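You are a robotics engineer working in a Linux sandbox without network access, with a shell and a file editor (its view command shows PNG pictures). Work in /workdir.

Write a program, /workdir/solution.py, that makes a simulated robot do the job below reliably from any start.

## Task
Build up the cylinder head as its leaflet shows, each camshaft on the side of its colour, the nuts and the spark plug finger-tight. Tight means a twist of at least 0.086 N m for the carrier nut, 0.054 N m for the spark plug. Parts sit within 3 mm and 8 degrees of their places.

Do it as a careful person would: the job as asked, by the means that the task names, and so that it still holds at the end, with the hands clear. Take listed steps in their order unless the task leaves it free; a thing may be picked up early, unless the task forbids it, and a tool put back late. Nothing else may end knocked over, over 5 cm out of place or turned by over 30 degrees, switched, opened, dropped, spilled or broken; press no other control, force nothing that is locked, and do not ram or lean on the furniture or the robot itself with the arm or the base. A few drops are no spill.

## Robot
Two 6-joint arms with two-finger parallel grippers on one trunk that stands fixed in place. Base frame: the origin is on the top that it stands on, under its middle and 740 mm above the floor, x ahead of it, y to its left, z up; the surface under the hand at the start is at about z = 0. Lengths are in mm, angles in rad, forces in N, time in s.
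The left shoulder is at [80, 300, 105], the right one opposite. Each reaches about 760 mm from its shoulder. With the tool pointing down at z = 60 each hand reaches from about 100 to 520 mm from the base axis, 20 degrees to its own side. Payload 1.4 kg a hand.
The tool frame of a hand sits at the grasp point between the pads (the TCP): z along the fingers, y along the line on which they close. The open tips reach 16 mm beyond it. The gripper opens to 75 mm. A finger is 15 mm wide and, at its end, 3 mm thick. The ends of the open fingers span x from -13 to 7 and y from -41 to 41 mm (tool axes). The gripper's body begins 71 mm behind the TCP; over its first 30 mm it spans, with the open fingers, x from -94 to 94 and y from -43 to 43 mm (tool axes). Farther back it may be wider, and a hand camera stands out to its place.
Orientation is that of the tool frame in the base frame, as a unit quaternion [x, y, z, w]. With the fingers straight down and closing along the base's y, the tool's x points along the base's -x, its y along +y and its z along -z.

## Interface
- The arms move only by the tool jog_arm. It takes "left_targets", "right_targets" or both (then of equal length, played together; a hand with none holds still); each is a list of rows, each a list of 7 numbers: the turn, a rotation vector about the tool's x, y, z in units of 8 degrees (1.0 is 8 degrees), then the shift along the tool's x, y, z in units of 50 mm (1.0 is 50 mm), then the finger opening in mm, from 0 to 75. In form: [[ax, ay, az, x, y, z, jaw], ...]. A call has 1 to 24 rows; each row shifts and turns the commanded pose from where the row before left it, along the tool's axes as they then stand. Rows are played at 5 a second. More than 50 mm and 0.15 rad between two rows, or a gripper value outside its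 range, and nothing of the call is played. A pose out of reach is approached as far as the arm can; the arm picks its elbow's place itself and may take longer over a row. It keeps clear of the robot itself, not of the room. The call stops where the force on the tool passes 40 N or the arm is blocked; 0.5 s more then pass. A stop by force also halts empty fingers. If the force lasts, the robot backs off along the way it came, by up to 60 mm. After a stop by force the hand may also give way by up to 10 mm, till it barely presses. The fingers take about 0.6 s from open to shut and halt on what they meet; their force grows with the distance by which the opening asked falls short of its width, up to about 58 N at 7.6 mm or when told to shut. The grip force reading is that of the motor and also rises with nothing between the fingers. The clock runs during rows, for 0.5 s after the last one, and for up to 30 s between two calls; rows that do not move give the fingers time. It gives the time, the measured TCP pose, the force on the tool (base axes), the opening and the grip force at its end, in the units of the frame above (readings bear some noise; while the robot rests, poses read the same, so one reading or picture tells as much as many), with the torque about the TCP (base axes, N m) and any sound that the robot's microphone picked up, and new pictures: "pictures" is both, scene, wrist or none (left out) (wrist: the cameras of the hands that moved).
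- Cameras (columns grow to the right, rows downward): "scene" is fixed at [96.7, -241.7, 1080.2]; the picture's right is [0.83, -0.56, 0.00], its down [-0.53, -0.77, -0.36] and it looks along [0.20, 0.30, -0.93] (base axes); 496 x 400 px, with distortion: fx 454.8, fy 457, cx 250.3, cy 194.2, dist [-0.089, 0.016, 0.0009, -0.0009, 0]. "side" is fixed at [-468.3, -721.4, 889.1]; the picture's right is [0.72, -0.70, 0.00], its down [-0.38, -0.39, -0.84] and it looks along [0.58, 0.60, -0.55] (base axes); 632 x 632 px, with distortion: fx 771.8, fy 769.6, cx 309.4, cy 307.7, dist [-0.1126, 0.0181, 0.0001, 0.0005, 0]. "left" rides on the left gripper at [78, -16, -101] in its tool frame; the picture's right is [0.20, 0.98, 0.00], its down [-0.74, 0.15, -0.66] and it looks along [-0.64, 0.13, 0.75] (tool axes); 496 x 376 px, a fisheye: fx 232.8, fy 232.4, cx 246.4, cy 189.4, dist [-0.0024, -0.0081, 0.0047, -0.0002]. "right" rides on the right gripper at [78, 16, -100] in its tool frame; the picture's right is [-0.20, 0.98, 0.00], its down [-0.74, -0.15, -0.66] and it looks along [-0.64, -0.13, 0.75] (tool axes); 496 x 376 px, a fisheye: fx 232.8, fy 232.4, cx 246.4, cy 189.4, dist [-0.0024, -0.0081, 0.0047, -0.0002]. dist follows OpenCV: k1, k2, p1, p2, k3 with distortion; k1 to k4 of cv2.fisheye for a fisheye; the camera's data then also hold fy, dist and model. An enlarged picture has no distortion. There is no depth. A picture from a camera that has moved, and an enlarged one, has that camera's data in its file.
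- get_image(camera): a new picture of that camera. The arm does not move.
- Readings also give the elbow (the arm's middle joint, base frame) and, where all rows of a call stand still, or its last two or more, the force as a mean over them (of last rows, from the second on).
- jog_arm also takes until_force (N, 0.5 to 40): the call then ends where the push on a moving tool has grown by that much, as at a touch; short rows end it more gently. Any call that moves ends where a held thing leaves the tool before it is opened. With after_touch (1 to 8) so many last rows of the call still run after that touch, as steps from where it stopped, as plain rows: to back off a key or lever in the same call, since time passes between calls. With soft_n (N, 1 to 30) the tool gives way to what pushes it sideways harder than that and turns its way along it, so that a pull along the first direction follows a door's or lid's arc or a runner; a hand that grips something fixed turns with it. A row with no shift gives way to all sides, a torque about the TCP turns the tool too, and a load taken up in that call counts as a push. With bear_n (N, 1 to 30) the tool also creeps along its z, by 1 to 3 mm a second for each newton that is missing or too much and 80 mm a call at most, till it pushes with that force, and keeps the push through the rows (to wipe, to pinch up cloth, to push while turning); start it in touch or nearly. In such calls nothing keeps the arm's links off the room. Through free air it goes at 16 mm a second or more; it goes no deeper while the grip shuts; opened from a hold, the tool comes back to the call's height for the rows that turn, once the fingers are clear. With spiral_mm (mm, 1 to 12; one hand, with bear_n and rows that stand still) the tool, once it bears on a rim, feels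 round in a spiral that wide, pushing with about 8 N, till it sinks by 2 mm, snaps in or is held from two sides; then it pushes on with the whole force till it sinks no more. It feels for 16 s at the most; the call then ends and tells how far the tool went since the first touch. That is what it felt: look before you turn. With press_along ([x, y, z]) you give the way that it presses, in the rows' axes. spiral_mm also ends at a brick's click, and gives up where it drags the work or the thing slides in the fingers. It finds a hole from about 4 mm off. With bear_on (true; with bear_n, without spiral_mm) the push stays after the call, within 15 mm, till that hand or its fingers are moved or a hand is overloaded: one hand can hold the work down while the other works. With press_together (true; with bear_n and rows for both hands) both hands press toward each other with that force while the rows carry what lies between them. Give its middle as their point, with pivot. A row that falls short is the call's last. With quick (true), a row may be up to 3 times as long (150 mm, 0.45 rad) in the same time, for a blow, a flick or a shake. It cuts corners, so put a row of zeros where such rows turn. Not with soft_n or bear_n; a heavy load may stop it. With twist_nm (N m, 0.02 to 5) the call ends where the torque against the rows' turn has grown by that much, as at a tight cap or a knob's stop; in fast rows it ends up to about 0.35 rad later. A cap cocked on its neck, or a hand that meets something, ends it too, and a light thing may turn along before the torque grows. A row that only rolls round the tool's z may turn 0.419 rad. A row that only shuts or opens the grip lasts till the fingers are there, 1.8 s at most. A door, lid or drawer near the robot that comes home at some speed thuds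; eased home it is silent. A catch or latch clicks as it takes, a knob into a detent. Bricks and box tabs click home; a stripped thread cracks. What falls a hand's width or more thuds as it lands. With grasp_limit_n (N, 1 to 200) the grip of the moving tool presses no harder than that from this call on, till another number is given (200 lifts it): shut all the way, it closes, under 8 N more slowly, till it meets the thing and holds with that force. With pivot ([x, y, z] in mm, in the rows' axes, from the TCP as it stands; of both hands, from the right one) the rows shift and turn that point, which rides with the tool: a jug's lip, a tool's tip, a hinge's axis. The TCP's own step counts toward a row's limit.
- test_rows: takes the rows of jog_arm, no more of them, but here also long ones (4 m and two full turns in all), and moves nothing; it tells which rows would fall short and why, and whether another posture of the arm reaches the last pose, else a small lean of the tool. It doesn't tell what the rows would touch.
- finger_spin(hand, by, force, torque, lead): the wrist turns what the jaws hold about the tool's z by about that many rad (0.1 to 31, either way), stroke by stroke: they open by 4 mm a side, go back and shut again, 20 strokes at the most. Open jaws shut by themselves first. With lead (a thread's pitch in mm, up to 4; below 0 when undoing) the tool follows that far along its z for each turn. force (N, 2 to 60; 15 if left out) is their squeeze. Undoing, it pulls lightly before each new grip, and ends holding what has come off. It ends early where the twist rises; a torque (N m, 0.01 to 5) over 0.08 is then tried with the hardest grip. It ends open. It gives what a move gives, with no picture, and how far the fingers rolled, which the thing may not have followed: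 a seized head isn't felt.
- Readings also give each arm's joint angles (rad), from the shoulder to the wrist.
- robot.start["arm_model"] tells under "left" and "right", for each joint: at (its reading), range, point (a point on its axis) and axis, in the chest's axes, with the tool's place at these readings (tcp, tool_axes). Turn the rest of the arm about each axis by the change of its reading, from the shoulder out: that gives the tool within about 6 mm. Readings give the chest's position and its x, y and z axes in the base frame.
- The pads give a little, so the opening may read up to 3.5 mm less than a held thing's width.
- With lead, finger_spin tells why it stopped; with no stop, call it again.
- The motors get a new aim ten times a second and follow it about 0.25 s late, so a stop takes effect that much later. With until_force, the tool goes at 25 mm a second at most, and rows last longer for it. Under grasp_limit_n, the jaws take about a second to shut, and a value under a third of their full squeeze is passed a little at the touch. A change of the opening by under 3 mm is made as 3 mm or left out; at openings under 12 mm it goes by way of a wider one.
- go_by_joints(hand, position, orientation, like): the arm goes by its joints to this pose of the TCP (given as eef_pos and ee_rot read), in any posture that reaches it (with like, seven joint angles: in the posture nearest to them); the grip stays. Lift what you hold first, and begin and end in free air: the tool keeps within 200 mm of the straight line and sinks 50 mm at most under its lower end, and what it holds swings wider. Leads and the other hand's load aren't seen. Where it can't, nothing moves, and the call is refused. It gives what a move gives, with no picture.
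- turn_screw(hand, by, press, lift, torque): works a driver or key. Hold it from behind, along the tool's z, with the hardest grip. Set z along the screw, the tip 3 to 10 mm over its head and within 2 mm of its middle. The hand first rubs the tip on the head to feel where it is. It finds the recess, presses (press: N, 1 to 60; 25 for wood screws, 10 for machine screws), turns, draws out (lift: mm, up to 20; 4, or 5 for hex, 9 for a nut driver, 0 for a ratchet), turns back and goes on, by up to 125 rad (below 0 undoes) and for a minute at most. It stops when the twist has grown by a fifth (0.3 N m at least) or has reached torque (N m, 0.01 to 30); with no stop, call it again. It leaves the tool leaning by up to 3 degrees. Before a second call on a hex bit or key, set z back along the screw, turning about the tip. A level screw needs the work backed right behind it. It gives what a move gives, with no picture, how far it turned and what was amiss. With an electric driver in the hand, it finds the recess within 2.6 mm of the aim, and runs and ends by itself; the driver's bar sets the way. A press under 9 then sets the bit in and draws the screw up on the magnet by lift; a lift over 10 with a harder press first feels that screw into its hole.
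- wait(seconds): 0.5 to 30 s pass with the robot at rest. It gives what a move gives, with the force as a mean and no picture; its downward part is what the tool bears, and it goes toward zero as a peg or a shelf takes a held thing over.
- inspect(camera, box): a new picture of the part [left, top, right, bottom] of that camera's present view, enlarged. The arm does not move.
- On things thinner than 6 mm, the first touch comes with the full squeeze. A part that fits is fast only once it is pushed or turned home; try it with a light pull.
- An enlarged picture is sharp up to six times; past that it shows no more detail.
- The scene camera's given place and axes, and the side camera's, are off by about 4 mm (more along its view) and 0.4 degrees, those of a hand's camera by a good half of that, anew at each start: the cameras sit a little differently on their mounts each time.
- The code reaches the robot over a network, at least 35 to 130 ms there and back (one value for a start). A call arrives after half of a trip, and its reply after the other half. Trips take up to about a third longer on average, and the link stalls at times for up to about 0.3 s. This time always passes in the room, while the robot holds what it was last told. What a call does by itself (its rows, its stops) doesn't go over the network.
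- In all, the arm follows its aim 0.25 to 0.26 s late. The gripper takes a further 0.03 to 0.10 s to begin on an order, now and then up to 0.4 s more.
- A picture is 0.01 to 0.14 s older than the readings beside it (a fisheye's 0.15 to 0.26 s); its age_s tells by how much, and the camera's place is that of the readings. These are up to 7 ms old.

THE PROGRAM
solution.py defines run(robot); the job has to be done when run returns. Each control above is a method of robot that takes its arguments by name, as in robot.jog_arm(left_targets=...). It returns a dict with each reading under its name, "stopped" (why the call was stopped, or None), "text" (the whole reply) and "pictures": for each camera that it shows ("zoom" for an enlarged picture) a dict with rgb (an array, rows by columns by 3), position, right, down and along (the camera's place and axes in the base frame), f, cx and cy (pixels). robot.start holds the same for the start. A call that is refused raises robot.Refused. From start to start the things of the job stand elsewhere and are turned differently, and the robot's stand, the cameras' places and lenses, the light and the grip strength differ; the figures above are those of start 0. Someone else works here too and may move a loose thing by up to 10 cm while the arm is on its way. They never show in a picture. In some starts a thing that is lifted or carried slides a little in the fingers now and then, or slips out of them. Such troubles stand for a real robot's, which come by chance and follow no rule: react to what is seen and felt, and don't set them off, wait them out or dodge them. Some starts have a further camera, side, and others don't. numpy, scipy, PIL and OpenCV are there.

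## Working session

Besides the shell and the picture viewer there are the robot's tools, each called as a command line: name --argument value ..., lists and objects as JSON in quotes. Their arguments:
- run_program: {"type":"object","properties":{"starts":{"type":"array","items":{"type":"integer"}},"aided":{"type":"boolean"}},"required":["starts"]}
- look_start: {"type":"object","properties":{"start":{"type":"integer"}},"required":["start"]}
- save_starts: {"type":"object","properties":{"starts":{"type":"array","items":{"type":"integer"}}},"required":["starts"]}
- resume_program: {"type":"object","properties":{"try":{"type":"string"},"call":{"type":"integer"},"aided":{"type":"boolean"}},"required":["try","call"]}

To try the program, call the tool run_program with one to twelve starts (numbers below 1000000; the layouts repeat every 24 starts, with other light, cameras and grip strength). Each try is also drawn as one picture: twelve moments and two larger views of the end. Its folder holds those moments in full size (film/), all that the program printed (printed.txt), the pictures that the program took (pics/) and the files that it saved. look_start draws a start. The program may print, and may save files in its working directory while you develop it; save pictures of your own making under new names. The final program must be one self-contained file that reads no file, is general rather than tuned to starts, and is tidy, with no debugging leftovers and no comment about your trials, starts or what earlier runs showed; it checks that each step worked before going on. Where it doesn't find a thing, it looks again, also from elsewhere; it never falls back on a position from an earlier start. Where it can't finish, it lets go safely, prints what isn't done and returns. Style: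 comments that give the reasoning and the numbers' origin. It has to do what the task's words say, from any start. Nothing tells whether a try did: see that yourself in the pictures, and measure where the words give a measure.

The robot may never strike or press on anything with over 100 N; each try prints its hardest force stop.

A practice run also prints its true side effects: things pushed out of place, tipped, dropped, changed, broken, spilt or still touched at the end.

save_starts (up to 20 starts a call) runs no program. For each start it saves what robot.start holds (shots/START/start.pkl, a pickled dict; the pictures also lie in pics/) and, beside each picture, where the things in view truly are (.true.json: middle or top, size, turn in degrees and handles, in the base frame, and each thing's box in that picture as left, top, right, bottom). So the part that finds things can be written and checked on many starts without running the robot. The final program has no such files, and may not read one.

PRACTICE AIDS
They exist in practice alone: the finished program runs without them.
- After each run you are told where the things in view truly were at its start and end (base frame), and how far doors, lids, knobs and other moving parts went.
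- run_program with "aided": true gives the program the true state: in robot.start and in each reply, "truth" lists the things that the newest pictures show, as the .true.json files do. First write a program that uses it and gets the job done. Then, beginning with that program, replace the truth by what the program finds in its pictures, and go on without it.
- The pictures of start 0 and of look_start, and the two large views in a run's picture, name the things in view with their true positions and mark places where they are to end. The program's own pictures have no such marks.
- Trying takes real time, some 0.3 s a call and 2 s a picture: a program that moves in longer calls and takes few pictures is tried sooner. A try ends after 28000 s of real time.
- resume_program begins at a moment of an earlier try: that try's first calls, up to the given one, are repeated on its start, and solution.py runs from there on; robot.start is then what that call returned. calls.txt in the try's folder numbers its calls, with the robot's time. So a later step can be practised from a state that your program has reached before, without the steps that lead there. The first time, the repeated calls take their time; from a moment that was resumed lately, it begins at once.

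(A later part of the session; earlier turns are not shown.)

```bash
cd /workdir; cat src/00_head.py src/10_geometry.py src/40_arm.py src/45_space.py
```

```text
"""Build up the cylinder head."""
import itertools
import math
from contextlib import suppress
from functools import cached_property, lru_cache

import cv2
import numpy as np
from scipy.optimize import least_squares
from scipy.spatial import ConvexHull
from scipy.spatial.transform import Rotation

# ---------------------------------------------------------------------------
# Geometry. Poses are 4 x 4 matrices, lengths mm, angles rad.
# ---------------------------------------------------------------------------
DEG = np.pi / 180
EX, EY, EZ = np.eye(3)


def pose(rot=None, pos=(0, 0, 0)):
    T = np.eye(4)
    if rot is not None:
        T[:3, :3] = rot
    T[:3, 3] = pos
    return T


def shift(x=0.0, y=0.0, z=0.0):
    return pose(None, (x, y, z))


def rot_x(a):
    c, s = np.cos(a), np.sin(a)
    return np.array([[1, 0, 0, 0], [0, c, -s, 0], [0, s, c, 0], [0, 0, 0, 1.0]])


def rot_y(a):
    c, s = np.cos(a), np.sin(a)
    return np.array([[c, 0, s, 0], [0, 1, 0, 0], [-s, 0, c, 0], [0, 0, 0, 1.0]])


def rot_z(a):
    c, s = np.cos(a), np.sin(a)
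    return np.array([[c, -s, 0, 0], [s, c, 0, 0], [0, 0, 1, 0], [0, 0, 0, 1.0]])


def inv(T):
    return pose(T[:3, :3].T, -T[:3, :3].T @ T[:3, 3])


def apply(T, points):
    return np.asarray(points, float) @ T[:3, :3].T + T[:3, 3]


def from_step(step):
    """Pose of a step given as (shift, rotation vector)."""
    return pose(cv2.Rodrigues(np.array(step[3:], float))[0], step[:3])


def to_step(T):
    return np.r_[T[:3, 3], Rotation.from_matrix(T[:3, :3]).as_rotvec()]


def norm(v):
    return np.linalg.norm(v, axis=-1)


def unit(v):
    v = np.asarray(v, float)
    return v / (norm(v)[..., None] + 1e-12)


def wrap(a, period=2 * np.pi):
    return (a + period / 2) % period - period / 2


def angle_between(a, b):
    return np.arctan2(norm(np.cross(a, b)), np.dot(a, b))


def turn_onto(a, b):
    """The least turn that takes direction a to direction b."""
    return from_step(np.r_[0, 0, 0, unit(np.cross(a, b)) * angle_between(a, b)])


def heading(T):
    return np.arctan2(T[1, 0], T[0, 0])



# ---------------------------------------------------------------------------
# The arms. Joints, in this order: base, shoulder, elbow, wrist pitch, wrist
# side, roll. Link lengths and ranges are those of robot.start["arm_model"].
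# ---------------------------------------------------------------------------
JOINT_LOW = np.array([-2.58, -1.535, 0.40, -1.535, -1.535, -2.059])
JOINT_HIGH = np.array([2.58, 2.059, 3.054, 1.535, 1.535, 2.059])
SHOULDER_OUT, UPPER_ARM, WRIST_LINK = 20.0, 264.0, 74.0
FOREARM, FOREARM_BEND = math.hypot(60, 245), math.atan2(60, 245)
TCP_FROM_WRIST = np.array([44.0, 0.0, 166.3])
# A joint rests short of its command by its friction: half widths of that dead band (rad).
DEAD_BAND = np.array([12, 24, 21, 22, 22, 16]) * 1e-3
HOLD = 0.5                                        # share of it kept at rest, to keep the gears in mesh
JOINT_MARGIN = 0.05                               # leaves room for the command to lead the joint
STEP_NOISE = 2.0e-3                               # how exactly a joint can be stepped (rad)
# A link trails its motor by this share of the motor's lag, the base by its gears' play at most.
GIVE = np.array([0.7, 0.04, 0.04, 0.04, 0.15, 0.12])
MOST_GIVE = np.array([4, 10, 10, 10, 20, 20]) * 1e-3
SHOULDER_FLEX = 7.5e-3                            # further sag with the upper arm level (rad)


class Trouble(Exception):
    """A step did not work as planned."""


class Impasse(Exception):
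    """The job cannot go on."""


def link_frames(q, base):
    """The frame after each joint, and last the tool's."""
    frames = [shift(*base) @ rot_z(q[0])]
    for step in (shift(SHOULDER_OUT) @ rot_y(q[1]), shift(z=UPPER_ARM) @ rot_y(q[2]),
                 shift(-60, 0, 245) @ rot_y(q[3]), shift(z=WRIST_LINK) @ rot_x(q[4]), rot_z(q[5]),
                 shift(*TCP_FROM_WRIST)):
        frames.append(frames[-1] @ step)
    return frames


def forward(q, base):
    return link_frames(q, base)[-1]


def inverse(T, base):
    """The joints for a tool pose, elbow up, or None where the arm is too short."""
    x, y, z = T[:3, 3] - T[:3, :3] @ TCP_FROM_WRIST - base
    turn = math.atan2(y, x)
    local = rot_z(-turn)[:3, :3] @ T[:3, :3]
    pitch = math.atan2(local[0, 2], local[2, 2]) % (2 * math.pi)
    out = math.hypot(x, y) - SHOULDER_OUT - WRIST_LINK * math.sin(pitch)
    up = z - WRIST_LINK * math.cos(pitch)
    c = (out * out + up * up - UPPER_ARM ** 2 - FOREARM ** 2) / (2 * UPPER_ARM * FOREARM)
    if abs(c) > 1:
        return None
    bend = math.acos(c)
    shoulder = math.atan2(out, up) - math.atan2(FOREARM * math.sin(bend), UPPER_ARM + FOREARM * c)
    elbow = bend + FOREARM_BEND
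    return np.array([turn, shoulder, elbow, pitch - shoulder - elbow,
                     -math.asin(np.clip(local[1, 2], -1, 1)), math.atan2(local[1, 0], local[1, 1])])


def jacobian(q, base, point):
    """Shift of a point of the tool, and the tool's turn, for each joint (base axes)."""
    frames = link_frames(q, base)
    axes = [F[:3, k] for F, k in zip(frames, (2, 1, 1, 1, 0, 2))]
    return np.array([np.r_[np.cross(a, point - F[:3, 3]), a] for F, a in zip(frames, axes)]).T


def as_row(step, jaw):
    return [*(step[3:] / (8 * DEG)).tolist(), *(step[:3] / 50).tolist(), float(jaw)]


def tool_down(point, yaw=0.0, lean=0.0):
    """A tool pose: the fingers point down and lean toward the direction yaw, away from the camera."""
    return shift(*point) @ rot_z(yaw) @ rot_y(np.pi - lean)


class Arm:
    """One arm: what it was told, what it reads, and where its hand truly is."""

    def __init__(self, robot, name):
        self.robot, self.name = robot, name
        start = robot.start
        self.base = np.r_[start["arm_model"][name]["point"][0][:2], start["chest position"][2]].round()
        self.offsets = np.zeros(6)                # true joint angles less the read ones
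        self.foot = self.base                     # where the arm truly stands
        self.bias = np.eye(4)                     # what a picture says is left over, here and now
        self.calibrated = False
        self.centre, self.width = np.zeros(6), DEAD_BAND.copy()     # command less reading, at rest
        self.way = np.zeros(6)                    # the way each joint was last driven
        self.command = None                       # as joints; aim is the same as a pose
        self.read(start)
        self.command, self.aim, self.sure = self.q, forward(self.q, self.base), False
        self.jaw = min(self.gap, 75.0)
        self.mount = inv(forward(self.q, self.base)) @ camera_pose(start["pictures"][name])
        self.part, self.hold = None, None         # what it holds, and that part's pose in the tool frame
        self.unloaded = None                      # the dead bands as they were before it took that up

    def read(self, reply):
        angles = reply[self.name + "_joint angles"]
        side = -1 if self.name == "left" else 1
        q = np.array([side * angles[0], angles[1], angles[3], angles[4],
                      side * (angles[5] - np.pi / 2), side * angles[6]])
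        # The angles are good to 0.6 mrad and the tool's place to 0.2 mm; both are made use of.
        T = forward(q, self.base)
        slopes = jacobian(q, self.base, T[:3, 3])[:3] * 0.6e-3
        q += 0.6e-3 * slopes.T @ np.linalg.solve(slopes @ slopes.T + 0.2 ** 2 * np.eye(3),
                                                 reply[self.name + "_eef_pos"] - T[:3, 3])
        if self.command is not None:
            q -= np.clip(GIVE * (self.command - q), -MOST_GIVE, MOST_GIVE)
        self.q, self.gap, self.reply = q, reply[self.name + "_finger_gap"], reply

    # -- where the hand truly is -------------------------------------------------------------
    @staticmethod
    def sagged(q):
        return q + np.array([0, SHOULDER_FLEX * math.sin(q[1]), 0, 0, 0, 0])

    def pose_at(self, q):
        return self.bias @ forward(self.sagged(q) + self.offsets, self.foot)

    @property
    def pose(self):
        return self.pose_at(self.q)

    def joints_for(self, T, margin=JOINT_MARGIN):
        """The readings at which the tool truly has this pose, or None if it is out of reach."""
        q = inverse(inv(self.bias) @ T, self.foot)
        if q is None:
            return None
        q = 2 * q - self.sagged(q) - self.offsets
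        return q if (q > JOINT_LOW + margin).all() and (q < JOINT_HIGH - margin).all() else None

    def reach(self, point):
        return math.hypot(point[0] - self.base[0], point[1] - self.base[1])

    def around(self, azimuth, reach, z):
        return np.array([self.base[0] + reach * math.cos(azimuth), self.base[1] + reach * math.sin(azimuth), z])

    def azimuth(self, point):
        return math.atan2(point[1] - self.base[1], point[0] - self.base[0])

    # -- commands ----------------------------------------------------------------------------
    def anchor(self):
        """Make the command exactly known again. The hand must be in free air."""
        q = np.clip(self.q + self.centre, JOINT_LOW + 0.02, JOINT_HIGH - 0.02)
        T = forward(q, self.base)
        try:
            reply = self.robot.go_by_joints(hand=self.name, position=T[:3, 3].round(1).tolist(),
                                            orientation=Rotation.from_matrix(T[:3, :3]).as_quat().tolist(),
                                            like=list(self.reply[self.name + "_joint angles"]))
        except self.robot.Refused:
            return
        self.command, self.aim, self.sure = q, T, not reply["stopped"]
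        self.read(reply)

    def rows(self, commands, jaws):
        """The rows for some joint commands, a long one split, and the commanded pose they end at."""
        rows, here, before = [], self.aim, self.command
        for q, jaw in zip(commands, jaws):
            whole = to_step(inv(here) @ forward(q, self.base))
            n = int(max(norm(whole[:3]) / 45, norm(whole[3:]) / 0.14)) + 1
            for k in range(1, n + 1):
                step = to_step(inv(here) @ forward(before + (q - before) * k / n, self.base))
                # The robot rounds each row to 0.1 mm; so must this account, or it would drift.
                step = np.r_[step[:3].round(1), step[3:].round(4)]
                rows.append(as_row(step, jaw))
                here = here @ from_step(step)
            before = q
        return rows, here

    def allowed(self, path):
        """Whether the robot, which keeps clear of itself, would let the arm pass through these joints."""
        marks = path[::-(len(path) // 24 + 1)][::-1]
        poses = [self.aim] + [forward(q + self.centre, self.base) for q in marks]
        rows = [as_row(to_step(inv(A) @ B), self.jaw) for A, B in zip(poses, poses[1:])]
        return "every row" in self.robot.test_rows(**{self.name + "_targets": rows})["text"]

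    def play(self, commands, jaws=None):
        """Play joint commands, a row each."""
        commands = [np.clip(q, JOINT_LOW + 0.004, JOINT_HIGH - 0.004) for q in commands]
        jaws = jaws or [self.jaw] * len(commands)
        rows, self.aim = self.rows(commands, jaws)
        self.command, self.jaw = commands[-1], jaws[-1]
        for k in range(0, len(rows), 24):
            reply = self.robot.jog_arm(**{self.name + "_targets": rows[k:k + 24]})
            self.read(reply)
            if reply["stopped"] or "out of reach" in reply["text"]:
                self.lose_count(reply)
                if reply["stopped"] or k + 24 < len(rows):
                    raise Trouble(f"the {self.name} arm was stopped: {reply['stopped'] or 'out of reach'}")

    def lose_count(self, reply):
        """After a stop or a row that fell short, the command is only known to be near the reading."""
        self.command, self.sure = None, False
        self.read(reply)
        self.command = self.q + (0 if reply["stopped"] else self.centre + HOLD * self.way * self.width)
        self.aim = forward(self.command, self.base)

    def leading(self, path):
        """Commands that lead each joint along a path by its dead band, and the last ways driven."""
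        commands, driven, before = [], np.zeros(6), self.q
        for q in path:
            moves = np.abs(q - before) > 7e-4
            driven = np.where(moves, np.sign(q - before), driven)
            before = np.where(moves, q, before)
            commands.append(q + self.centre + np.where(driven, driven, HOLD * self.way) * self.width)
        return commands, driven

    def follow(self, path, learn=0.4, jaw=None):
        """Move through joint angles, a row each, the jaws first.

        In free air the share learn of what each joint falls short by is put down to its dead band.
        """
        before, waiting = self.q, []
        if jaw is not None:
            self.jaw, waiting = jaw, [self.command] * 2
        commands, driven = self.leading(path)
        self.way = np.where(driven, driven, self.way)
        # Three more rows let the arm arrive; then the lead is eased, or the joints would creep on.
        self.play(waiting + commands + commands[-1:] * 2 + [path[-1] + self.centre + HOLD * self.way * self.width])
        if learn and self.sure:
            moved = np.abs(self.q - before) > 1.5e-3
            # A joint that stuck needs a little more than it was given.
            short = np.where(moved, np.clip(path[-1] - self.q, -0.03, 0.03), driven * 2.5e-3) * (driven != 0)
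            self.centre += np.where(moved, learn, 0.7) * short
            self.width = np.clip(self.width + 0.4 * (1 - learn) * driven * short, 0.6 * DEAD_BAND, 1.6 * DEAD_BAND)

    def line(self, goal, step=12.0, start=None):
        """Joint readings along a straight line to a true pose, easing out; None if out of reach."""
        start = self.pose if start is None else start
        whole = to_step(inv(start) @ goal)
        n = int(max(norm(whole[:3]) / step, norm(whole[3:]) / (step / 150))) + 1
        shares = [k / n for k in range(1, n)] + ([1 - 0.3 / n] if n > 1 else []) + [1]
        path = [self.joints_for(start @ from_step(whole * share), 0.02) for share in shares]
        return None if any(q is None for q in path) else path

    def move(self, goal, step=12.0, learn=0.4):
        path = self.line(goal, step)
        if path is None:
            raise Trouble(f"the {self.name} arm cannot reach along a line")
        self.follow(path, learn)

    def heave(self, by):
        """Raise or lower the hand by the shoulder alone.

        The top of the head is level with the shoulder, so there this goes straight up and down,
        however far the joint is off; a move of all joints strays by 2 mm or so.
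        """
        angle = by / (self.reach(self.pose[:3, 3]) - SHOULDER_OUT)
        self.follow([self.q - (0, a, 0, 0, 0, 0) for a in np.linspace(0, angle, int(abs(by) / 5) + 2)[1:]], 0)

    def error(self, goal, point):
        """What a point of the tool (tool frame) and the tool's turn lack of a pose, in base axes."""
        now = self.pose
        return np.r_[apply(goal, point) - apply(now, point), to_step(goal @ inv(now))[3:]]

    def correction(self, goal, point, limits):
        """The joint step that best makes up an error.

        Each joint that is moved lands a little off, so only those are moved that are worth it:
        in the end just the wrist, whose levers are short.
        """
        lack = self.error(goal, point) / limits
        slopes = jacobian(self.q + self.offsets, self.foot, apply(inv(self.bias) @ self.pose, point)) / limits[:, None]
        best = np.inf, None
        for count in range(1, 7):
            for joints in map(list, itertools.combinations(range(6), count)):
                step = np.zeros(6)
                step[joints] = np.linalg.lstsq(slopes[:, joints], lack, rcond=None)[0]
                cost = norm(lack - slopes @ step) ** 2 + ((STEP_NOISE * slopes[:, joints]) ** 2).sum()
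                if cost < best[0] and (np.abs(self.q + step - (JOINT_LOW + JOINT_HIGH) / 2)
                                       < (JOINT_HIGH - JOINT_LOW) / 2 - 0.02).all():
                    best = cost, step
        if best[1] is None:
            raise Trouble(f"the {self.name} arm is at a joint's limit")
        return best[1]

    def settle(self, goal, point, sideways, height, tilt=1.0 * DEG, turn=1.5 * DEG, tries=8):
        """Bring a point of the tool to where a pose has it. Tells whether that came within the limits."""
        limits = np.array([sideways, sideways, height, tilt, tilt, turn])
        learnt = self.centre.copy(), self.width.copy()
        for _ in range(tries):
            lack = self.error(goal, point) / limits
            if max(norm(lack[:2]), abs(lack[2]), norm(lack[3:5]), abs(lack[5])) <= 1:
                return True
            self.follow([self.q + self.correction(goal, point, limits)])
        # Something may be in the way, and its push is not to be taken for the joints' friction.
        self.centre, self.width = learnt
        return False

    def grip(self, opening):
        self.play([self.command] * 2, [opening] * 2)

    def load(self, part, hold):
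        self.part, self.hold, self.unloaded = part, hold, (self.centre.copy(), self.width.copy())

    def unload(self):
        """The arm no longer bears the part, whose weight it had learnt to make up for."""
        self.part, (self.centre, self.width) = None, self.unloaded

    def release(self, opening):
        """Open the jaws, but first command the middle of every dead band, so that the arm does not spring."""
        self.play([self.q + self.centre] * 4, [self.jaw] * 2 + [opening] * 2)

    # -- the camera --------------------------------------------------------------------------
    @property
    def camera(self):
        return self.pose @ self.mount

    def look(self, point, radius):
        """An enlarged view of a ball round a point."""
        picture = enlarge(self.robot, self.name, self.camera, point, radius)
        if picture is None:
            raise Trouble(f"the {self.name} hand's camera does not face what it is to look at")
        return View(picture, self.camera, self.screens())

    def limbs(self):
        """The whole arm, as it stands in a fixed camera's way."""
        s = Shape(10.0)
        joints = [F[:3, 3] for F in link_frames(self.q, self.base)]
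        for a, b in zip(joints[1:], joints[2:]):
            if norm(b - a) > 1:
                s.prism(shift(*a) @ turn_onto(EZ, unit(b - a)), 42, -30, norm(b - a) + 30)
        return s, np.eye(4)

    def screens(self):
        """The hand, and what it holds."""
        held = [(self.part.shape, self.pose @ self.hold)] if self.part else []
        return [(hand_shape(round(self.gap)), self.pose)] + held


# ---------------------------------------------------------------------------
# Keeping clear of things, and ways through the free space.
# ---------------------------------------------------------------------------
class Thing:
    """A shape at a pose."""

    def __init__(self, shape, T):
        self.shape, self.pose = shape, T


class Space:
    """What a hand has to keep clear of: things as clouds of points, big plain ones as solids."""
    ENOUGH = 20.0                                 # clearances are not worked out beyond this

    def __init__(self, things, blocks):
        self.cloud = np.vstack([apply(t.pose, t.shape.skin) for t in things])
        self.blocks = blocks

    def near(self, point, radius=330.0):
        part = Space.__new__(Space)
        part.cloud, part.blocks = self.cloud[norm(self.cloud - point) < radius], self.blocks
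        return part

    def clearance(self, solids, T):
        """The least distance from solids, given in the frame T, to anything but the table."""
        corners = np.vstack([solid.corners for solid in solids])
        world = apply(T, corners)
        least = min([self.ENOUGH] + [block.distance(world).min() for block in self.blocks])
        points = self.cloud[self.cloud[:, 2] > world[:, 2].min() - least]
        points = apply(inv(T), points)
        points = points[((points > corners.min(axis=0) - least) & (points < corners.max(axis=0) + least)).all(axis=1)]
        for solid in solids:
            close = points[((points > solid.low - least) & (points < solid.high + least)).all(axis=1)]
            if len(close):
                least = min(least, solid.distance(close).min())
        return least


def hand_solids(arm, gap):
    return hand_shape(round(gap)).solids + [camera_solid(arm.name)]


def lowest(solids, T):
    return min(apply(T, solid.corners)[:, 2].min() for solid in solids)


def moving_solids(arm):
    """The hand and what it holds, in the tool frame."""
    solids = hand_solids(arm, max(arm.gap, arm.jaw))
    if arm.part:
        solids = solids + [Solid(apply(arm.hold, arm.part.shape.corners))]
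    return solids


def lifted(arm, T, rise, farthest=np.inf):
    """Joints for a pose raised by so much, with the tool leaning outward as far as the reach demands.

    Close to the arm's foot the hand also moves out as it rises, or it would meet the shoulder.
    """
    azimuth, reach = arm.azimuth(T[:3, 3]), arm.reach(T[:3, 3])
    reach += np.clip(np.clip(reach, 230, farthest) - reach, -1.5 * rise, 1.5 * rise)
    T = pose(T[:3, :3], arm.around(azimuth, reach, T[2, 3] + rise))
    place = shift(*T[:3, 3]) @ rot_z(azimuth)
    for lean in np.arange(0, 70, 4) * DEG:
        q = arm.joints_for(place @ rot_y(-lean) @ inv(place) @ T)
        if q is not None:
            return q
    return None


def joint_lines(arm, marks, step):
    """Rows through some sets of joints, the first left out, so that the tool goes at most step mm in each."""
    rows = []
    for a, b in zip(marks, marks[1:]):
        poses = [forward(q, arm.base) for q in np.linspace(a, b, 5)]
        steps = np.array([to_step(inv(A) @ B) for A, B in zip(poses, poses[1:])])
        n = np.ceil(4 * max(norm(steps[:, :3]).max() / step, norm(steps[:, 3:]).max() / (step / 280)) - 1e-3)
        rows += list(np.linspace(a, b, int(n) + 1)[1:])
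    return rows


def route(arm, goal, space):
    """Rows of joints to goal: up, across and down, no higher than it takes to pass over everything."""
    solids = moving_solids(arm)

    def room(q):
        T = arm.pose_at(q)
        return min(space.clearance(solids, T), lowest(solids, T))

    def climb(q, height, farthest):
        T = arm.pose_at(q)
        rise = max(height - lowest(solids, T), 0)
        return [q] + [lifted(arm, T, z, farthest) for z in np.linspace(0, rise, math.ceil(rise / 45) + 1)[1:]]

    first, last = room(arm.q) - 1, room(goal) - 1
    # The arm trails a quick move by up to a centimetre; near its ends it goes slowly. Where
    # there is not that much room, it goes more slowly still.
    for pace, farthest, height in itertools.product((1, 0.5, 0.2), (np.inf, 380), (0, 45, 75, 110, 145, 170, 200, 230)):
        up, down = climb(arm.q, height, farthest), climb(goal, height, farthest)[::-1]
        if any(q is None for q in up + down):
            continue
        legs = ((up, min(8 * pace, first), 24), ([up[-1], down[0]], 14 * pace, 36), (down, min(8 * pace, last), 20))
        if all(room(q) >= need for marks, need, _ in legs for q in joint_lines(arm, marks, 16 * max(pace, 0.5))):
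            rows = [arm.q]
            for marks, _, step in legs:
                rows += joint_lines(arm, marks, step * max(pace, 0.35))
                if len(rows) > 1 and len(marks) > 1:          # each leg eases out
                    rows.insert(-1, 0.3 * rows[-2] + 0.7 * rows[-1])
            if arm.allowed(rows[1:] or [goal]):
                return rows[1:] or [goal]
    stuck(arm, goal, space)  # DEV
    raise Trouble(f"the {arm.name} arm has no clear way")
```

```bash
cd /workdir; cat src/75_closeup.py src/65_world.py src/60_survey.py
```

```text
# ---------------------------------------------------------------------------
# Close looks at one part.
# ---------------------------------------------------------------------------
def camshaft_roll(T):
    """How far a camshaft's noses are rolled away from straight up."""
    return math.atan2(-T[2, 0], T[2, 2])


def best_of(view, shape, poses, covariance, reaches, count):
    """Of a row of poses, fit those that a view bears out better than their neighbours; the best (support, pose)."""
    scores = np.array([view.support(shape, T, 0.55)[0] for T in poses])
    tops = np.flatnonzero((scores >= np.roll(scores, 1)) & (scores >= np.roll(scores, -1)))
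    fits = [fit([view], shape, poses[k], covariance(poses[k]), reaches)[0] for k in tops[np.argsort(-scores[tops])[:count]]]
    log("   best", [(round(camshaft_roll(P) / DEG), round(view.support(shape, P)[0], 2)) for P in fits]) if count > 4 else 0  # DEV
    return max(((view.support(shape, T)[0], T) for T in fits), key=lambda f: f[0])


def locate(view, kind, T, reach, height, tilt):
    """A part within reach of where it is thought to lie, turned any way: its support and pose.

    height and tilt are how far these may be off.
    """
    # A round part shows no turn; a nut's is sought in steps, a long part's is known to a few degrees.
    turn = 0.2 if kind is NUT else 0.05 if kind.long else 1e-3

    def covariance(P):
        roll = np.diag([0, 0, 0, 0, 0.2 ** 2 * (kind is CAMSHAFT), 0])
        return lying_doubt(P, kind, 4, height, tilt, turn) + roll

    centre = shift(*apply(T, kind.middle))
    guesses = [centre @ rot_z(a * DEG) @ inv(centre) @ T for a in ((0, -3, 3) if kind.long and reach > 6 else (0,))]
    if kind is NUT:
        guesses = [T @ rot_z(a * DEG) for a in range(-24, 25, 12)]
    if kind is CAMSHAFT:
        axis = search(view, CAMSHAFT_ANY_ROLL, guesses, reach, covariance, kind.middle)[0][1]
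        return best_of(view, kind.shape, [axis @ rot_y(a * DEG) for a in range(0, 360, 2)], covariance,
                       (1.5, 1, 0.6, 0.4, 0.3), 10)
    return search(view, kind.shape, guesses, reach, covariance, kind.middle)[0][:2]


def locate_held(arm):
    """The held part's support, its pose in the tool frame, and the support of the pose that it had.

    Between flat pads it can only slide along them and tip about the line on which they close.
    A picture hardly tells how far off it is, so a slide straight down is believed most readily.
    """
    kind, tool = arm.part.kind, arm.pose
    expected, across = tool @ arm.hold, tool[:3, 1]
    view = arm.look(apply(expected, kind.middle), kind.radius + 10)
    view.screens = view.screens[:1]
    down = unit(across * across[2] - EZ)
    pads = pose(np.c_[np.cross(across, down), across, down], apply(tool, (0, 0, 10)))
    own = np.diag([0, 0, 0, 0, 0.01 * (kind is CAMSHAFT), 0.01 * (kind is NUT)])
    # A lobe's nose may be on either side of the middle, and a long part shows its slant well.
    aside, slant = (1.0, 0.02) if kind.long else (0.3, 0.005)

    def covariance(sideways, tip):
        return lambda T: doubt(T, [sideways, aside, 3, slant, tip, slant], pads) + own

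    slid = [shift(*down * length) @ expected for length in np.arange(-5, 10, 0.5)]
    support, T = best_of(view, kind.shape, slid, covariance(0.6, 0.015), (1.5, 1.0)[:2 * kind.long] + (0.8, 0.6, 0.4, 0.3), 4)
    tipped = [pads @ rot_y(a * DEG) @ inv(pads) @ expected for a in (0, -5, 5)]
    other = search(view, kind.shape, tipped, 9, covariance(2, 0.06), kind.middle, False, 6)[0]
    log("   loose", support, other[0], to_step(inv(T) @ other[1]) * [1, 1, 1, 57, 57, 57])  # DEV
    if other[0] > support + 0.08:
        support, T = other[:2]
    show(view, [(kind.shape, T)], f"held {support:.2f}")  # DEV
    return support, inv(tool) @ T, view.support(kind.shape, expected)[0]


def offset(part, seat):
    """A part's shift from a seat, in the seat's axes, and its angle to it."""
    rel = inv(seat) @ part.pose
    if part.kind.long:
        return rel[:3, 3], min(norm(to_step(rel @ turn)[3:]) for turn in part.kind.turns)
    return rel[:3, 3], angle_between(rel[:3, 2], EZ)


class World:
    """What is known of the bench: the head, and the parts, loose or seated."""

    def __init__(self, bench, arms):
        self.bench, self.head, self.parts = bench, bench.head, []
        self.trunk = Shape(8.0)                   # the arms' feet, and the mast, which leans back
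        self.trunk.prism(np.eye(4), 56, 0, 60)
        self.trunk.prism(rot_y(-11 * DEG), 40, 0, 500)
        for arm in arms:
            self.trunk.prism(shift(*arm.base[:2]), 44, 0, 150)
        # Places where a part may lie, and how likely each is to hold one that has not been seen.
        places = grid(np.arange(-300, 321, 20), np.arange(-360, 321, 20), PLATE_TOP + 1).reshape(-1, 3)
        places = apply(self.head, places[HEAD.distance(places) > 0.5])
        self.places = places[bench.free(places, -8) & (self.trunk.distance(places) > 5) & (places[:, 0] > 20)]
        self.chances = np.ones(len(self.places))

    def space(self, without=None):
        things = [Thing(HEAD, self.head), Thing(self.trunk, np.eye(4))] + [p for p in self.parts if p is not without]
        return Space(things, self.bench.blocks)

    def screens(self, without=None, head=True):
        fixed = self.bench.fittings + [(self.trunk, np.eye(4))] + [(HEAD, self.head)] * head
        return fixed + [(p.shape, p.pose) for p in self.parts if p is not without]

    def loose(self, kind, colour=None):
        return [p for p in self.parts if p.kind is kind and colour in (None, p.colour) and not p.seated]

    def lacks(self, kind, colour=None):
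        known = [p.colour for p in self.parts if p.kind is kind]
        return len(known) < kind.count and not (kind is CAMSHAFT and colour in known)

    def on_head(self, point):
        x, y, z = apply(inv(self.head), point)
        return max(abs(x), abs(y)) < PLATE_HALF and z > DECK_TOP

    def lose(self, part, point):
        """Strike off a part that is not where it was thought. Pushed or dropped, it has seldom gone far."""
        # The plug is only found by its stand, which may have been moved with it.
        self.parts = [p for p in self.parts if p is not part and not (part.kind is PLUG and p.kind is STAND)]
        self.chances = 0.05 + np.exp(-0.5 * (norm(self.places[:, :2] - point[:2]) / 90) ** 2)

    def fits_in(self, part):
        """Whether a part that was just seen stands clear of all that is known, and so is not one of them."""
        return all(other.shape.distance(apply(inv(other.pose), part.middle[None]))[0] > 3
                   and (other.kind is not part.kind or norm(other.middle - part.middle) > 14) for other in self.parts)

    def guesses(self, masked, kind):
        if kind is PLUG:
            # From above it is just some rings; but it can only stand in one of the stand's bosses.
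            return [stand.pose @ shift(x, 0, 11) for stand in self.loose(STAND) for x in (-38, 0, 38)]
        return likely_poses(masked[int(kind.long)], kind, kind.rests[:1])

    def survey(self, views):
        """Add the missing parts that some views show. Large things come first, for they hide small ones."""
        own = [view.screens for view in views]
        masked = {}
        for view, screens in zip(views, own):
            view.screens = screens + self.screens()
            masked[view] = [view.masked(shrink, lambda points: self.bench.free(points, -30)) for shrink in (1, 2)]
            self.chances[view.inside(view.project(self.places), 20) & view.unhidden(self.places)] *= 0.15
        for kind in filter(self.lacks, KINDS):
            found = []
            for view, screens in zip(views, own):
                view.screens = screens + self.screens()
                found += sweep(view, kind, self.guesses(masked[view], kind), self.bench)
            for part in sorted(found, key=lambda p: -p.support):
                if self.lacks(kind, part.colour) and self.fits_in(part):
                    self.parts.append(part)
                    log(" found", kind.name, part.colour or "", part.middle.round(), part.support, part.share)  # DEV
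                elif self.fits_in(part): log(" spare", kind.name, part.colour or "", part.middle.round(), part.support, part.share)  # DEV
            self.rest_camshafts()

    def rest_camshafts(self):
        """From afar a camshaft's height hardly shows; one that seems to lie in the rest's V-blocks does."""
        for part, rack, slot in itertools.product(self.loose(CAMSHAFT), self.loose(RACK), RACK_SLOTS):
            T = rack.pose @ slot
            if not part.tries and norm((T - part.pose)[:2, 3]) < 25 and T[:3, 1] @ part.pose[:3, 1] > 0.97:
                part.pose = T

    def discount(self, places):
        """Places that were tried for count for less, even if they were not seen, so that the search moves on."""
        self.chances[norm(self.places[:, None] - places).min(axis=1) < 1] *= 0.6

    def likeliest(self):
        """The places round the one where a missing part most likely lies, and their chances."""
        near = norm(self.places[:, None] - self.places) < 95
        chosen = near[np.argmax(near @ self.chances)]
        return self.places[chosen], self.chances[chosen]


# ---------------------------------------------------------------------------
# Finding things.
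# ---------------------------------------------------------------------------
HEAD = head_shape()
# The head is bolted to its bench, so the bench's fittings are given in the head's frame: its
# top, the mat of the gearbox kit beside it, and the foot of that kit's leaflet.
BENCH_LOW, BENCH_HIGH = np.array([-400, -460]), np.array([330, 315])
MAT = (-158, -900), (128, -313)
OTHER_LEAFLET = shift(201, -640), 265


def leaflet_shape(half_width):
    """An A3 card that leans back by 30 degrees on its prop. Origin under the middle of its lower edge."""
    s = Shape(8.0)
    s.line(*[(x, y, z) for x, y, z in ((0, -210, 2), (0, 210, 2), (148.5, 210, 259), (148.5, -210, 259), (0, -210, 2))])
    s.solids.append(Solid([(x, y, z) for y in (-half_width, half_width) for x, z in ((0, 0), (156, 270), (165, 0))]))
    return s


class Bench:
    """The free part of the bench top, and what stands round it."""

    def __init__(self, head, leaflet):
        self.head = head
        # A leaflet that was not made out is taken to fill all the room that there is for it.
        self.leaflets = [(leaflet, 216) if leaflet is not None else (head @ shift(195, 22), 280),
                         (head @ OTHER_LEAFLET[0], OTHER_LEAFLET[1])]
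        mat = Shape(10.0)
        mat.box((*MAT[0], 0), (*MAT[1], 55))
        mat.box((-60, -640, 0), (60, -480, 200))  # the gearbox shaft that stands on it
        self.fittings = [(mat, head)] + [(leaflet_shape(half), T) for T, half in self.leaflets]
        self.blocks = [Solid(apply(T, solid.corners)) for shape, T in self.fittings for solid in shape.solids]

    def free(self, points, margin=0.0):
        """Whether points are over the free bench top or the head's plate, at least margin inside."""
        xy = apply(inv(self.head), points)[..., :2]
        free = np.minimum(xy - BENCH_LOW, BENCH_HIGH - xy).min(axis=-1) > margin
        taken = [(self.head, *MAT), (self.head, (-68, -60), (68, 60))]
        for T, low, high in taken + [(T, (4, -half + 10), (165, half - 10)) for T, half in self.leaflets]:
            xy = apply(inv(T), points)[..., :2]
            free &= np.maximum(low - xy, xy - high).max(axis=-1) > margin
        return free


class FixedCamera:
    def __init__(self, robot, name):
        self.robot, self.name = robot, name
        self.camera = camera_pose(robot.start["pictures"][name])

    def look(self, point, radius):
        picture = enlarge(self.robot, self.name, self.camera, point, radius)
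        return picture and View(picture, self.camera)


def grid(xs, ys, z=0.0):
    return np.stack([*np.meshgrid(xs, ys, indexing="ij"), np.full((len(xs), len(ys)), z)], axis=-1)


def blueness(rgb):
    """From -1 for pure red to 1 for pure blue; the 30 quiets the grain in the dark."""
    rgb = np.asarray(rgb, float)
    return (rgb[..., 2] - rgb[..., 0]) / (rgb[..., 2] + rgb[..., 0] + 30)


def redness(rgb):
    """Red against green, for the wood has nearly as little blue in it as red paint has."""
    rgb = np.asarray(rgb, float)
    return (rgb[..., 0] - rgb[..., 1]) / (rgb[..., 0] + rgb[..., 1] + 30)


def yellowness(rgb):
    rgb = np.asarray(rgb, float)
    return (rgb[..., 1] - rgb[..., 2]) / (rgb[..., 1] + rgb[..., 2] + 30)


# Where a part is coloured, and for each colour its measure and the least that this has to be.
PAINT = {CAMSHAFT: ([(x, y, z) for y, radius in ((-3, 5), (3, 5), (73, 19)) for x, z in polygon(radius, 12)],
                    (("blue", blueness, 0.12), ("red", redness, 0.22))),
         DOWEL: ([(x, y, z) for z in (6, 12, 18) for x, y in polygon(2.5, 6)], (("brass", yellowness, 0.2),))}


def colour_of(view, kind, T):
    """The colour that a part has in a view, if it is one that its kind comes in."""
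    marks, colours = PAINT[kind]
    marks = apply(T, marks)
    marks = marks[view.inside(view.project(marks))]
    for colour, measure, least in colours:
        if len(marks): log("  paint", kind.name, T[:3, 3].round(), colour, np.percentile(view.colours(marks, measure), 60))  # DEV
        if len(marks) and (view.colours(marks, measure) > least).mean() > 0.4:
            return colour
    return None


def blue_places(eye):
    """Where within the arms' reach a camera sees something like the head's blue base plate."""
    picture = eye.robot.get_image(camera=eye.name)["pictures"][eye.name]
    points = grid(np.arange(100, 701, 5), np.arange(-750, 751, 5), PLATE_TOP)
    pixels = raw_pixels(picture, apply(inv(eye.camera), points)).astype(np.float32)
    blue = np.clip(blueness(cv2.remap(picture["rgb"], pixels, None, cv2.INTER_LINEAR)) - 0.15, 0, 0.15)
    # Only the plate's border shows: between squares of about 195 and 115 mm.
    score = cv2.boxFilter(blue, -1, (39, 39), normalize=False) - cv2.boxFilter(blue, -1, (23, 23), normalize=False)
    middle = np.array(score.shape) // 2
    return [points[tuple(middle + offset[::-1])]
            for value, offset in peaks(cv2.GaussianBlur(score, (0, 0), 3).astype(np.float32), 3, 20) if value > 1]


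def label_balance(view, head):
    """Above 0 where the label on the head's +x side is the bluer one."""
    return sum(a * view.colours(apply(head, grid(a * np.arange(61, 70, 2), np.arange(-22, 23, 4), DECK_TOP)),
                                blueness).mean() for a in SIGNS)


def spot_head(eye):
    """The head's pose as one camera sees it, or None."""
    for place in blue_places(eye):
        view = eye.look(place + (0, 0, 50), 190)
        if view is None:
            continue
        guesses = [shift(*place[:2]) @ rot_z(a * DEG) for a in range(-88, 92, 4)]
        support, head, _ = search(view, HEAD, guesses, 70, lambda T: doubt(T, [15, 15, 0.1, 0.002, 0.002, 0.06]),
                                  HEAD_MIDDLE)[0]
        log("head", eye.name, support, head[:2, 3], heading(head) / DEG, label_balance(view, head))  # DEV
        if support > 0.45:
            return head if label_balance(view, head) > 0 else head @ rot_z(np.pi)
    return None


def spot_leaflet(eye, head):
    """The pose of the head's leaflet, which stands somewhere behind it, or None."""
    view = eye.look(apply(head, (275, 30, 130)), 330)
    if view is None:
        return None
    guesses = [head @ shift(205, y) @ rot_z(a * DEG) for y in (0, 80) for a in range(-6, 7, 3)]
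    support, T, _ = search(view, leaflet_shape(200), guesses, 70,
                           lambda T: doubt(T, [15, 15, 0.1, 0.002, 0.002, 0.05]), (70, 0, 130))[0]
    show(view, [(leaflet_shape(200), T)], "leaflet")  # DEV
    log("leaflet", view.support(leaflet_shape(200), T, 2.0), (inv(head) @ T)[:3, 3], heading(T) / DEG)  # DEV
    return T if view.support(leaflet_shape(200), T, 2.0)[0] > 0.5 else None


def tiles(eye, points, radius):
    """Middles of as few enlarged pictures of this radius as show all of some points that are in view."""
    lens = eye.robot.start["pictures"][eye.name]
    points = points[in_sight(eye.robot, eye.name, eye.camera, points, 4)]
    local = apply(inv(eye.camera), points)
    pixels = raw_pixels(lens, local)
    # The pictures overlap, so that a thing on a border is whole in one of them.
    spans = 0.85 * radius * lens["f"] / norm(local)
    covers = np.abs(pixels[:, None] - pixels).max(axis=2, initial=0) < spans[:, None]
    left, middles = np.ones(len(points), bool), []
    while left.any():
        # Points that few pictures can show count for more, or they would be left for pictures of their own.
        best = np.argmax(covers[:, left] @ (1.0 / covers[:, left].sum(axis=0)) ** 2)
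        middles.append(points[best])
        left &= ~covers[best]
    return middles


def lying_doubt(T, kind, sideways, height, tilt, turn):
    """Covariance of a part that lies somewhere, turning about its middle."""
    return doubt(T, [sideways, sideways, height, tilt, tilt, turn], shift(*apply(T, kind.middle)))


def likely_poses(view, kind, rests):
    """Poses at which a part, lying in one of some ways, fits a masked view best, the best first."""
    found = []
    # Within about 5 degrees of a line of sight a thing looks the same, so a template is slid no farther.
    cells = np.ceil(view.size / view.f / (0.3 if kind.long else 0.18)).astype(int)
    span = view.size / cells
    for cell in itertools.product(*map(range, cells)):
        pixel = (np.array(cell) + 0.5) * span
        (x0, y0), (x1, y1) = (pixel - span / 2).astype(int), (pixel + span / 2).astype(int)
        if view.mask[y0:y1, x0:x1].mean() < 0.03:
            continue
        scale = view.scale(view.on_plane(pixel, 0))
        spread = int(np.clip(round(scale * (3.0 if kind.long else 0.8)), 1, 3))
        guesses = []
        for T, period in rests:
            headings = np.linspace(0, period, 1 + int(period * kind.radius * scale / (3 * spread)), endpoint=False)
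            place = shift(*view.on_plane(pixel, apply(T, kind.middle)[2])[:2])
            guesses += [place @ rot_z(a) @ T for a in headings]
        scores = np.array([view.slide(kind.outline, T, int(span.max() / 2) + 2, spread) for T in guesses])
        for value, offset in peaks(scores.max(axis=0), 4, int(6 * scale) + 1):
            x, y = offset + scores.shape[1] // 2
            T = guesses[np.argmax(scores[:, y, x])]
            middle = apply(T, kind.middle)
            if value > 0.15:
                found.append((value, shift(*(view.on_plane(pixel + offset, middle[2]) - middle)) @ T))
    return [T for _, T in sorted(found, key=lambda f: -f[0])]


def sweep(view, kind, guesses, bench):
    """The parts of a kind that a view shows at or near some poses."""
    eye, parts, tried = view.camera[:3, 3], [], []
    for T in guesses:
        middle = apply(T, kind.middle)
        nearer = (eye - middle) * PLATE_TOP / (eye - middle)[2]
        if not kind.long and kind is not PLUG and np.abs(apply(inv(bench.head), middle + nearer)[:2]).max() < PLATE_HALF:
            T, middle = shift(*nearer) @ T, middle + nearer         # it stands on the head's plate
        if len(tried) > 2 * kind.count + 3:
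            break
        # What is made of the edges of a larger thing lies behind or inside that thing.
        if (not bench.free(middle) or any(norm(middle - other) < 6 for other in tried)
                or not kind.long and not view.unhidden(middle[None])[0]):
            continue
        tried.append(middle)
        loose = (6.0, 0.08) if kind is CAMSHAFT else (0.1, 0.002)
        T, _ = fit([view], kind.outline, T, lying_doubt(T, kind, 4, *loose, 0.15),
                   (5, 4, 3, 2, 1.5, 1) if kind.long else (1.5, 1, 0.7))
        support, count = view.support(kind.outline, T, 0.6)
        if support > kind.least and count > 0.55 * len(kind.outline.edges(apply(inv(T), eye))[0]):
            parts.append(Part(kind, T, support, colour_of(view, kind, T) if kind in PAINT else None))
            parts[-1].share = count / len(kind.outline.edges(apply(inv(T), eye))[0])  # DEV
    return [part for part in parts if part.colour or kind not in PAINT]
```

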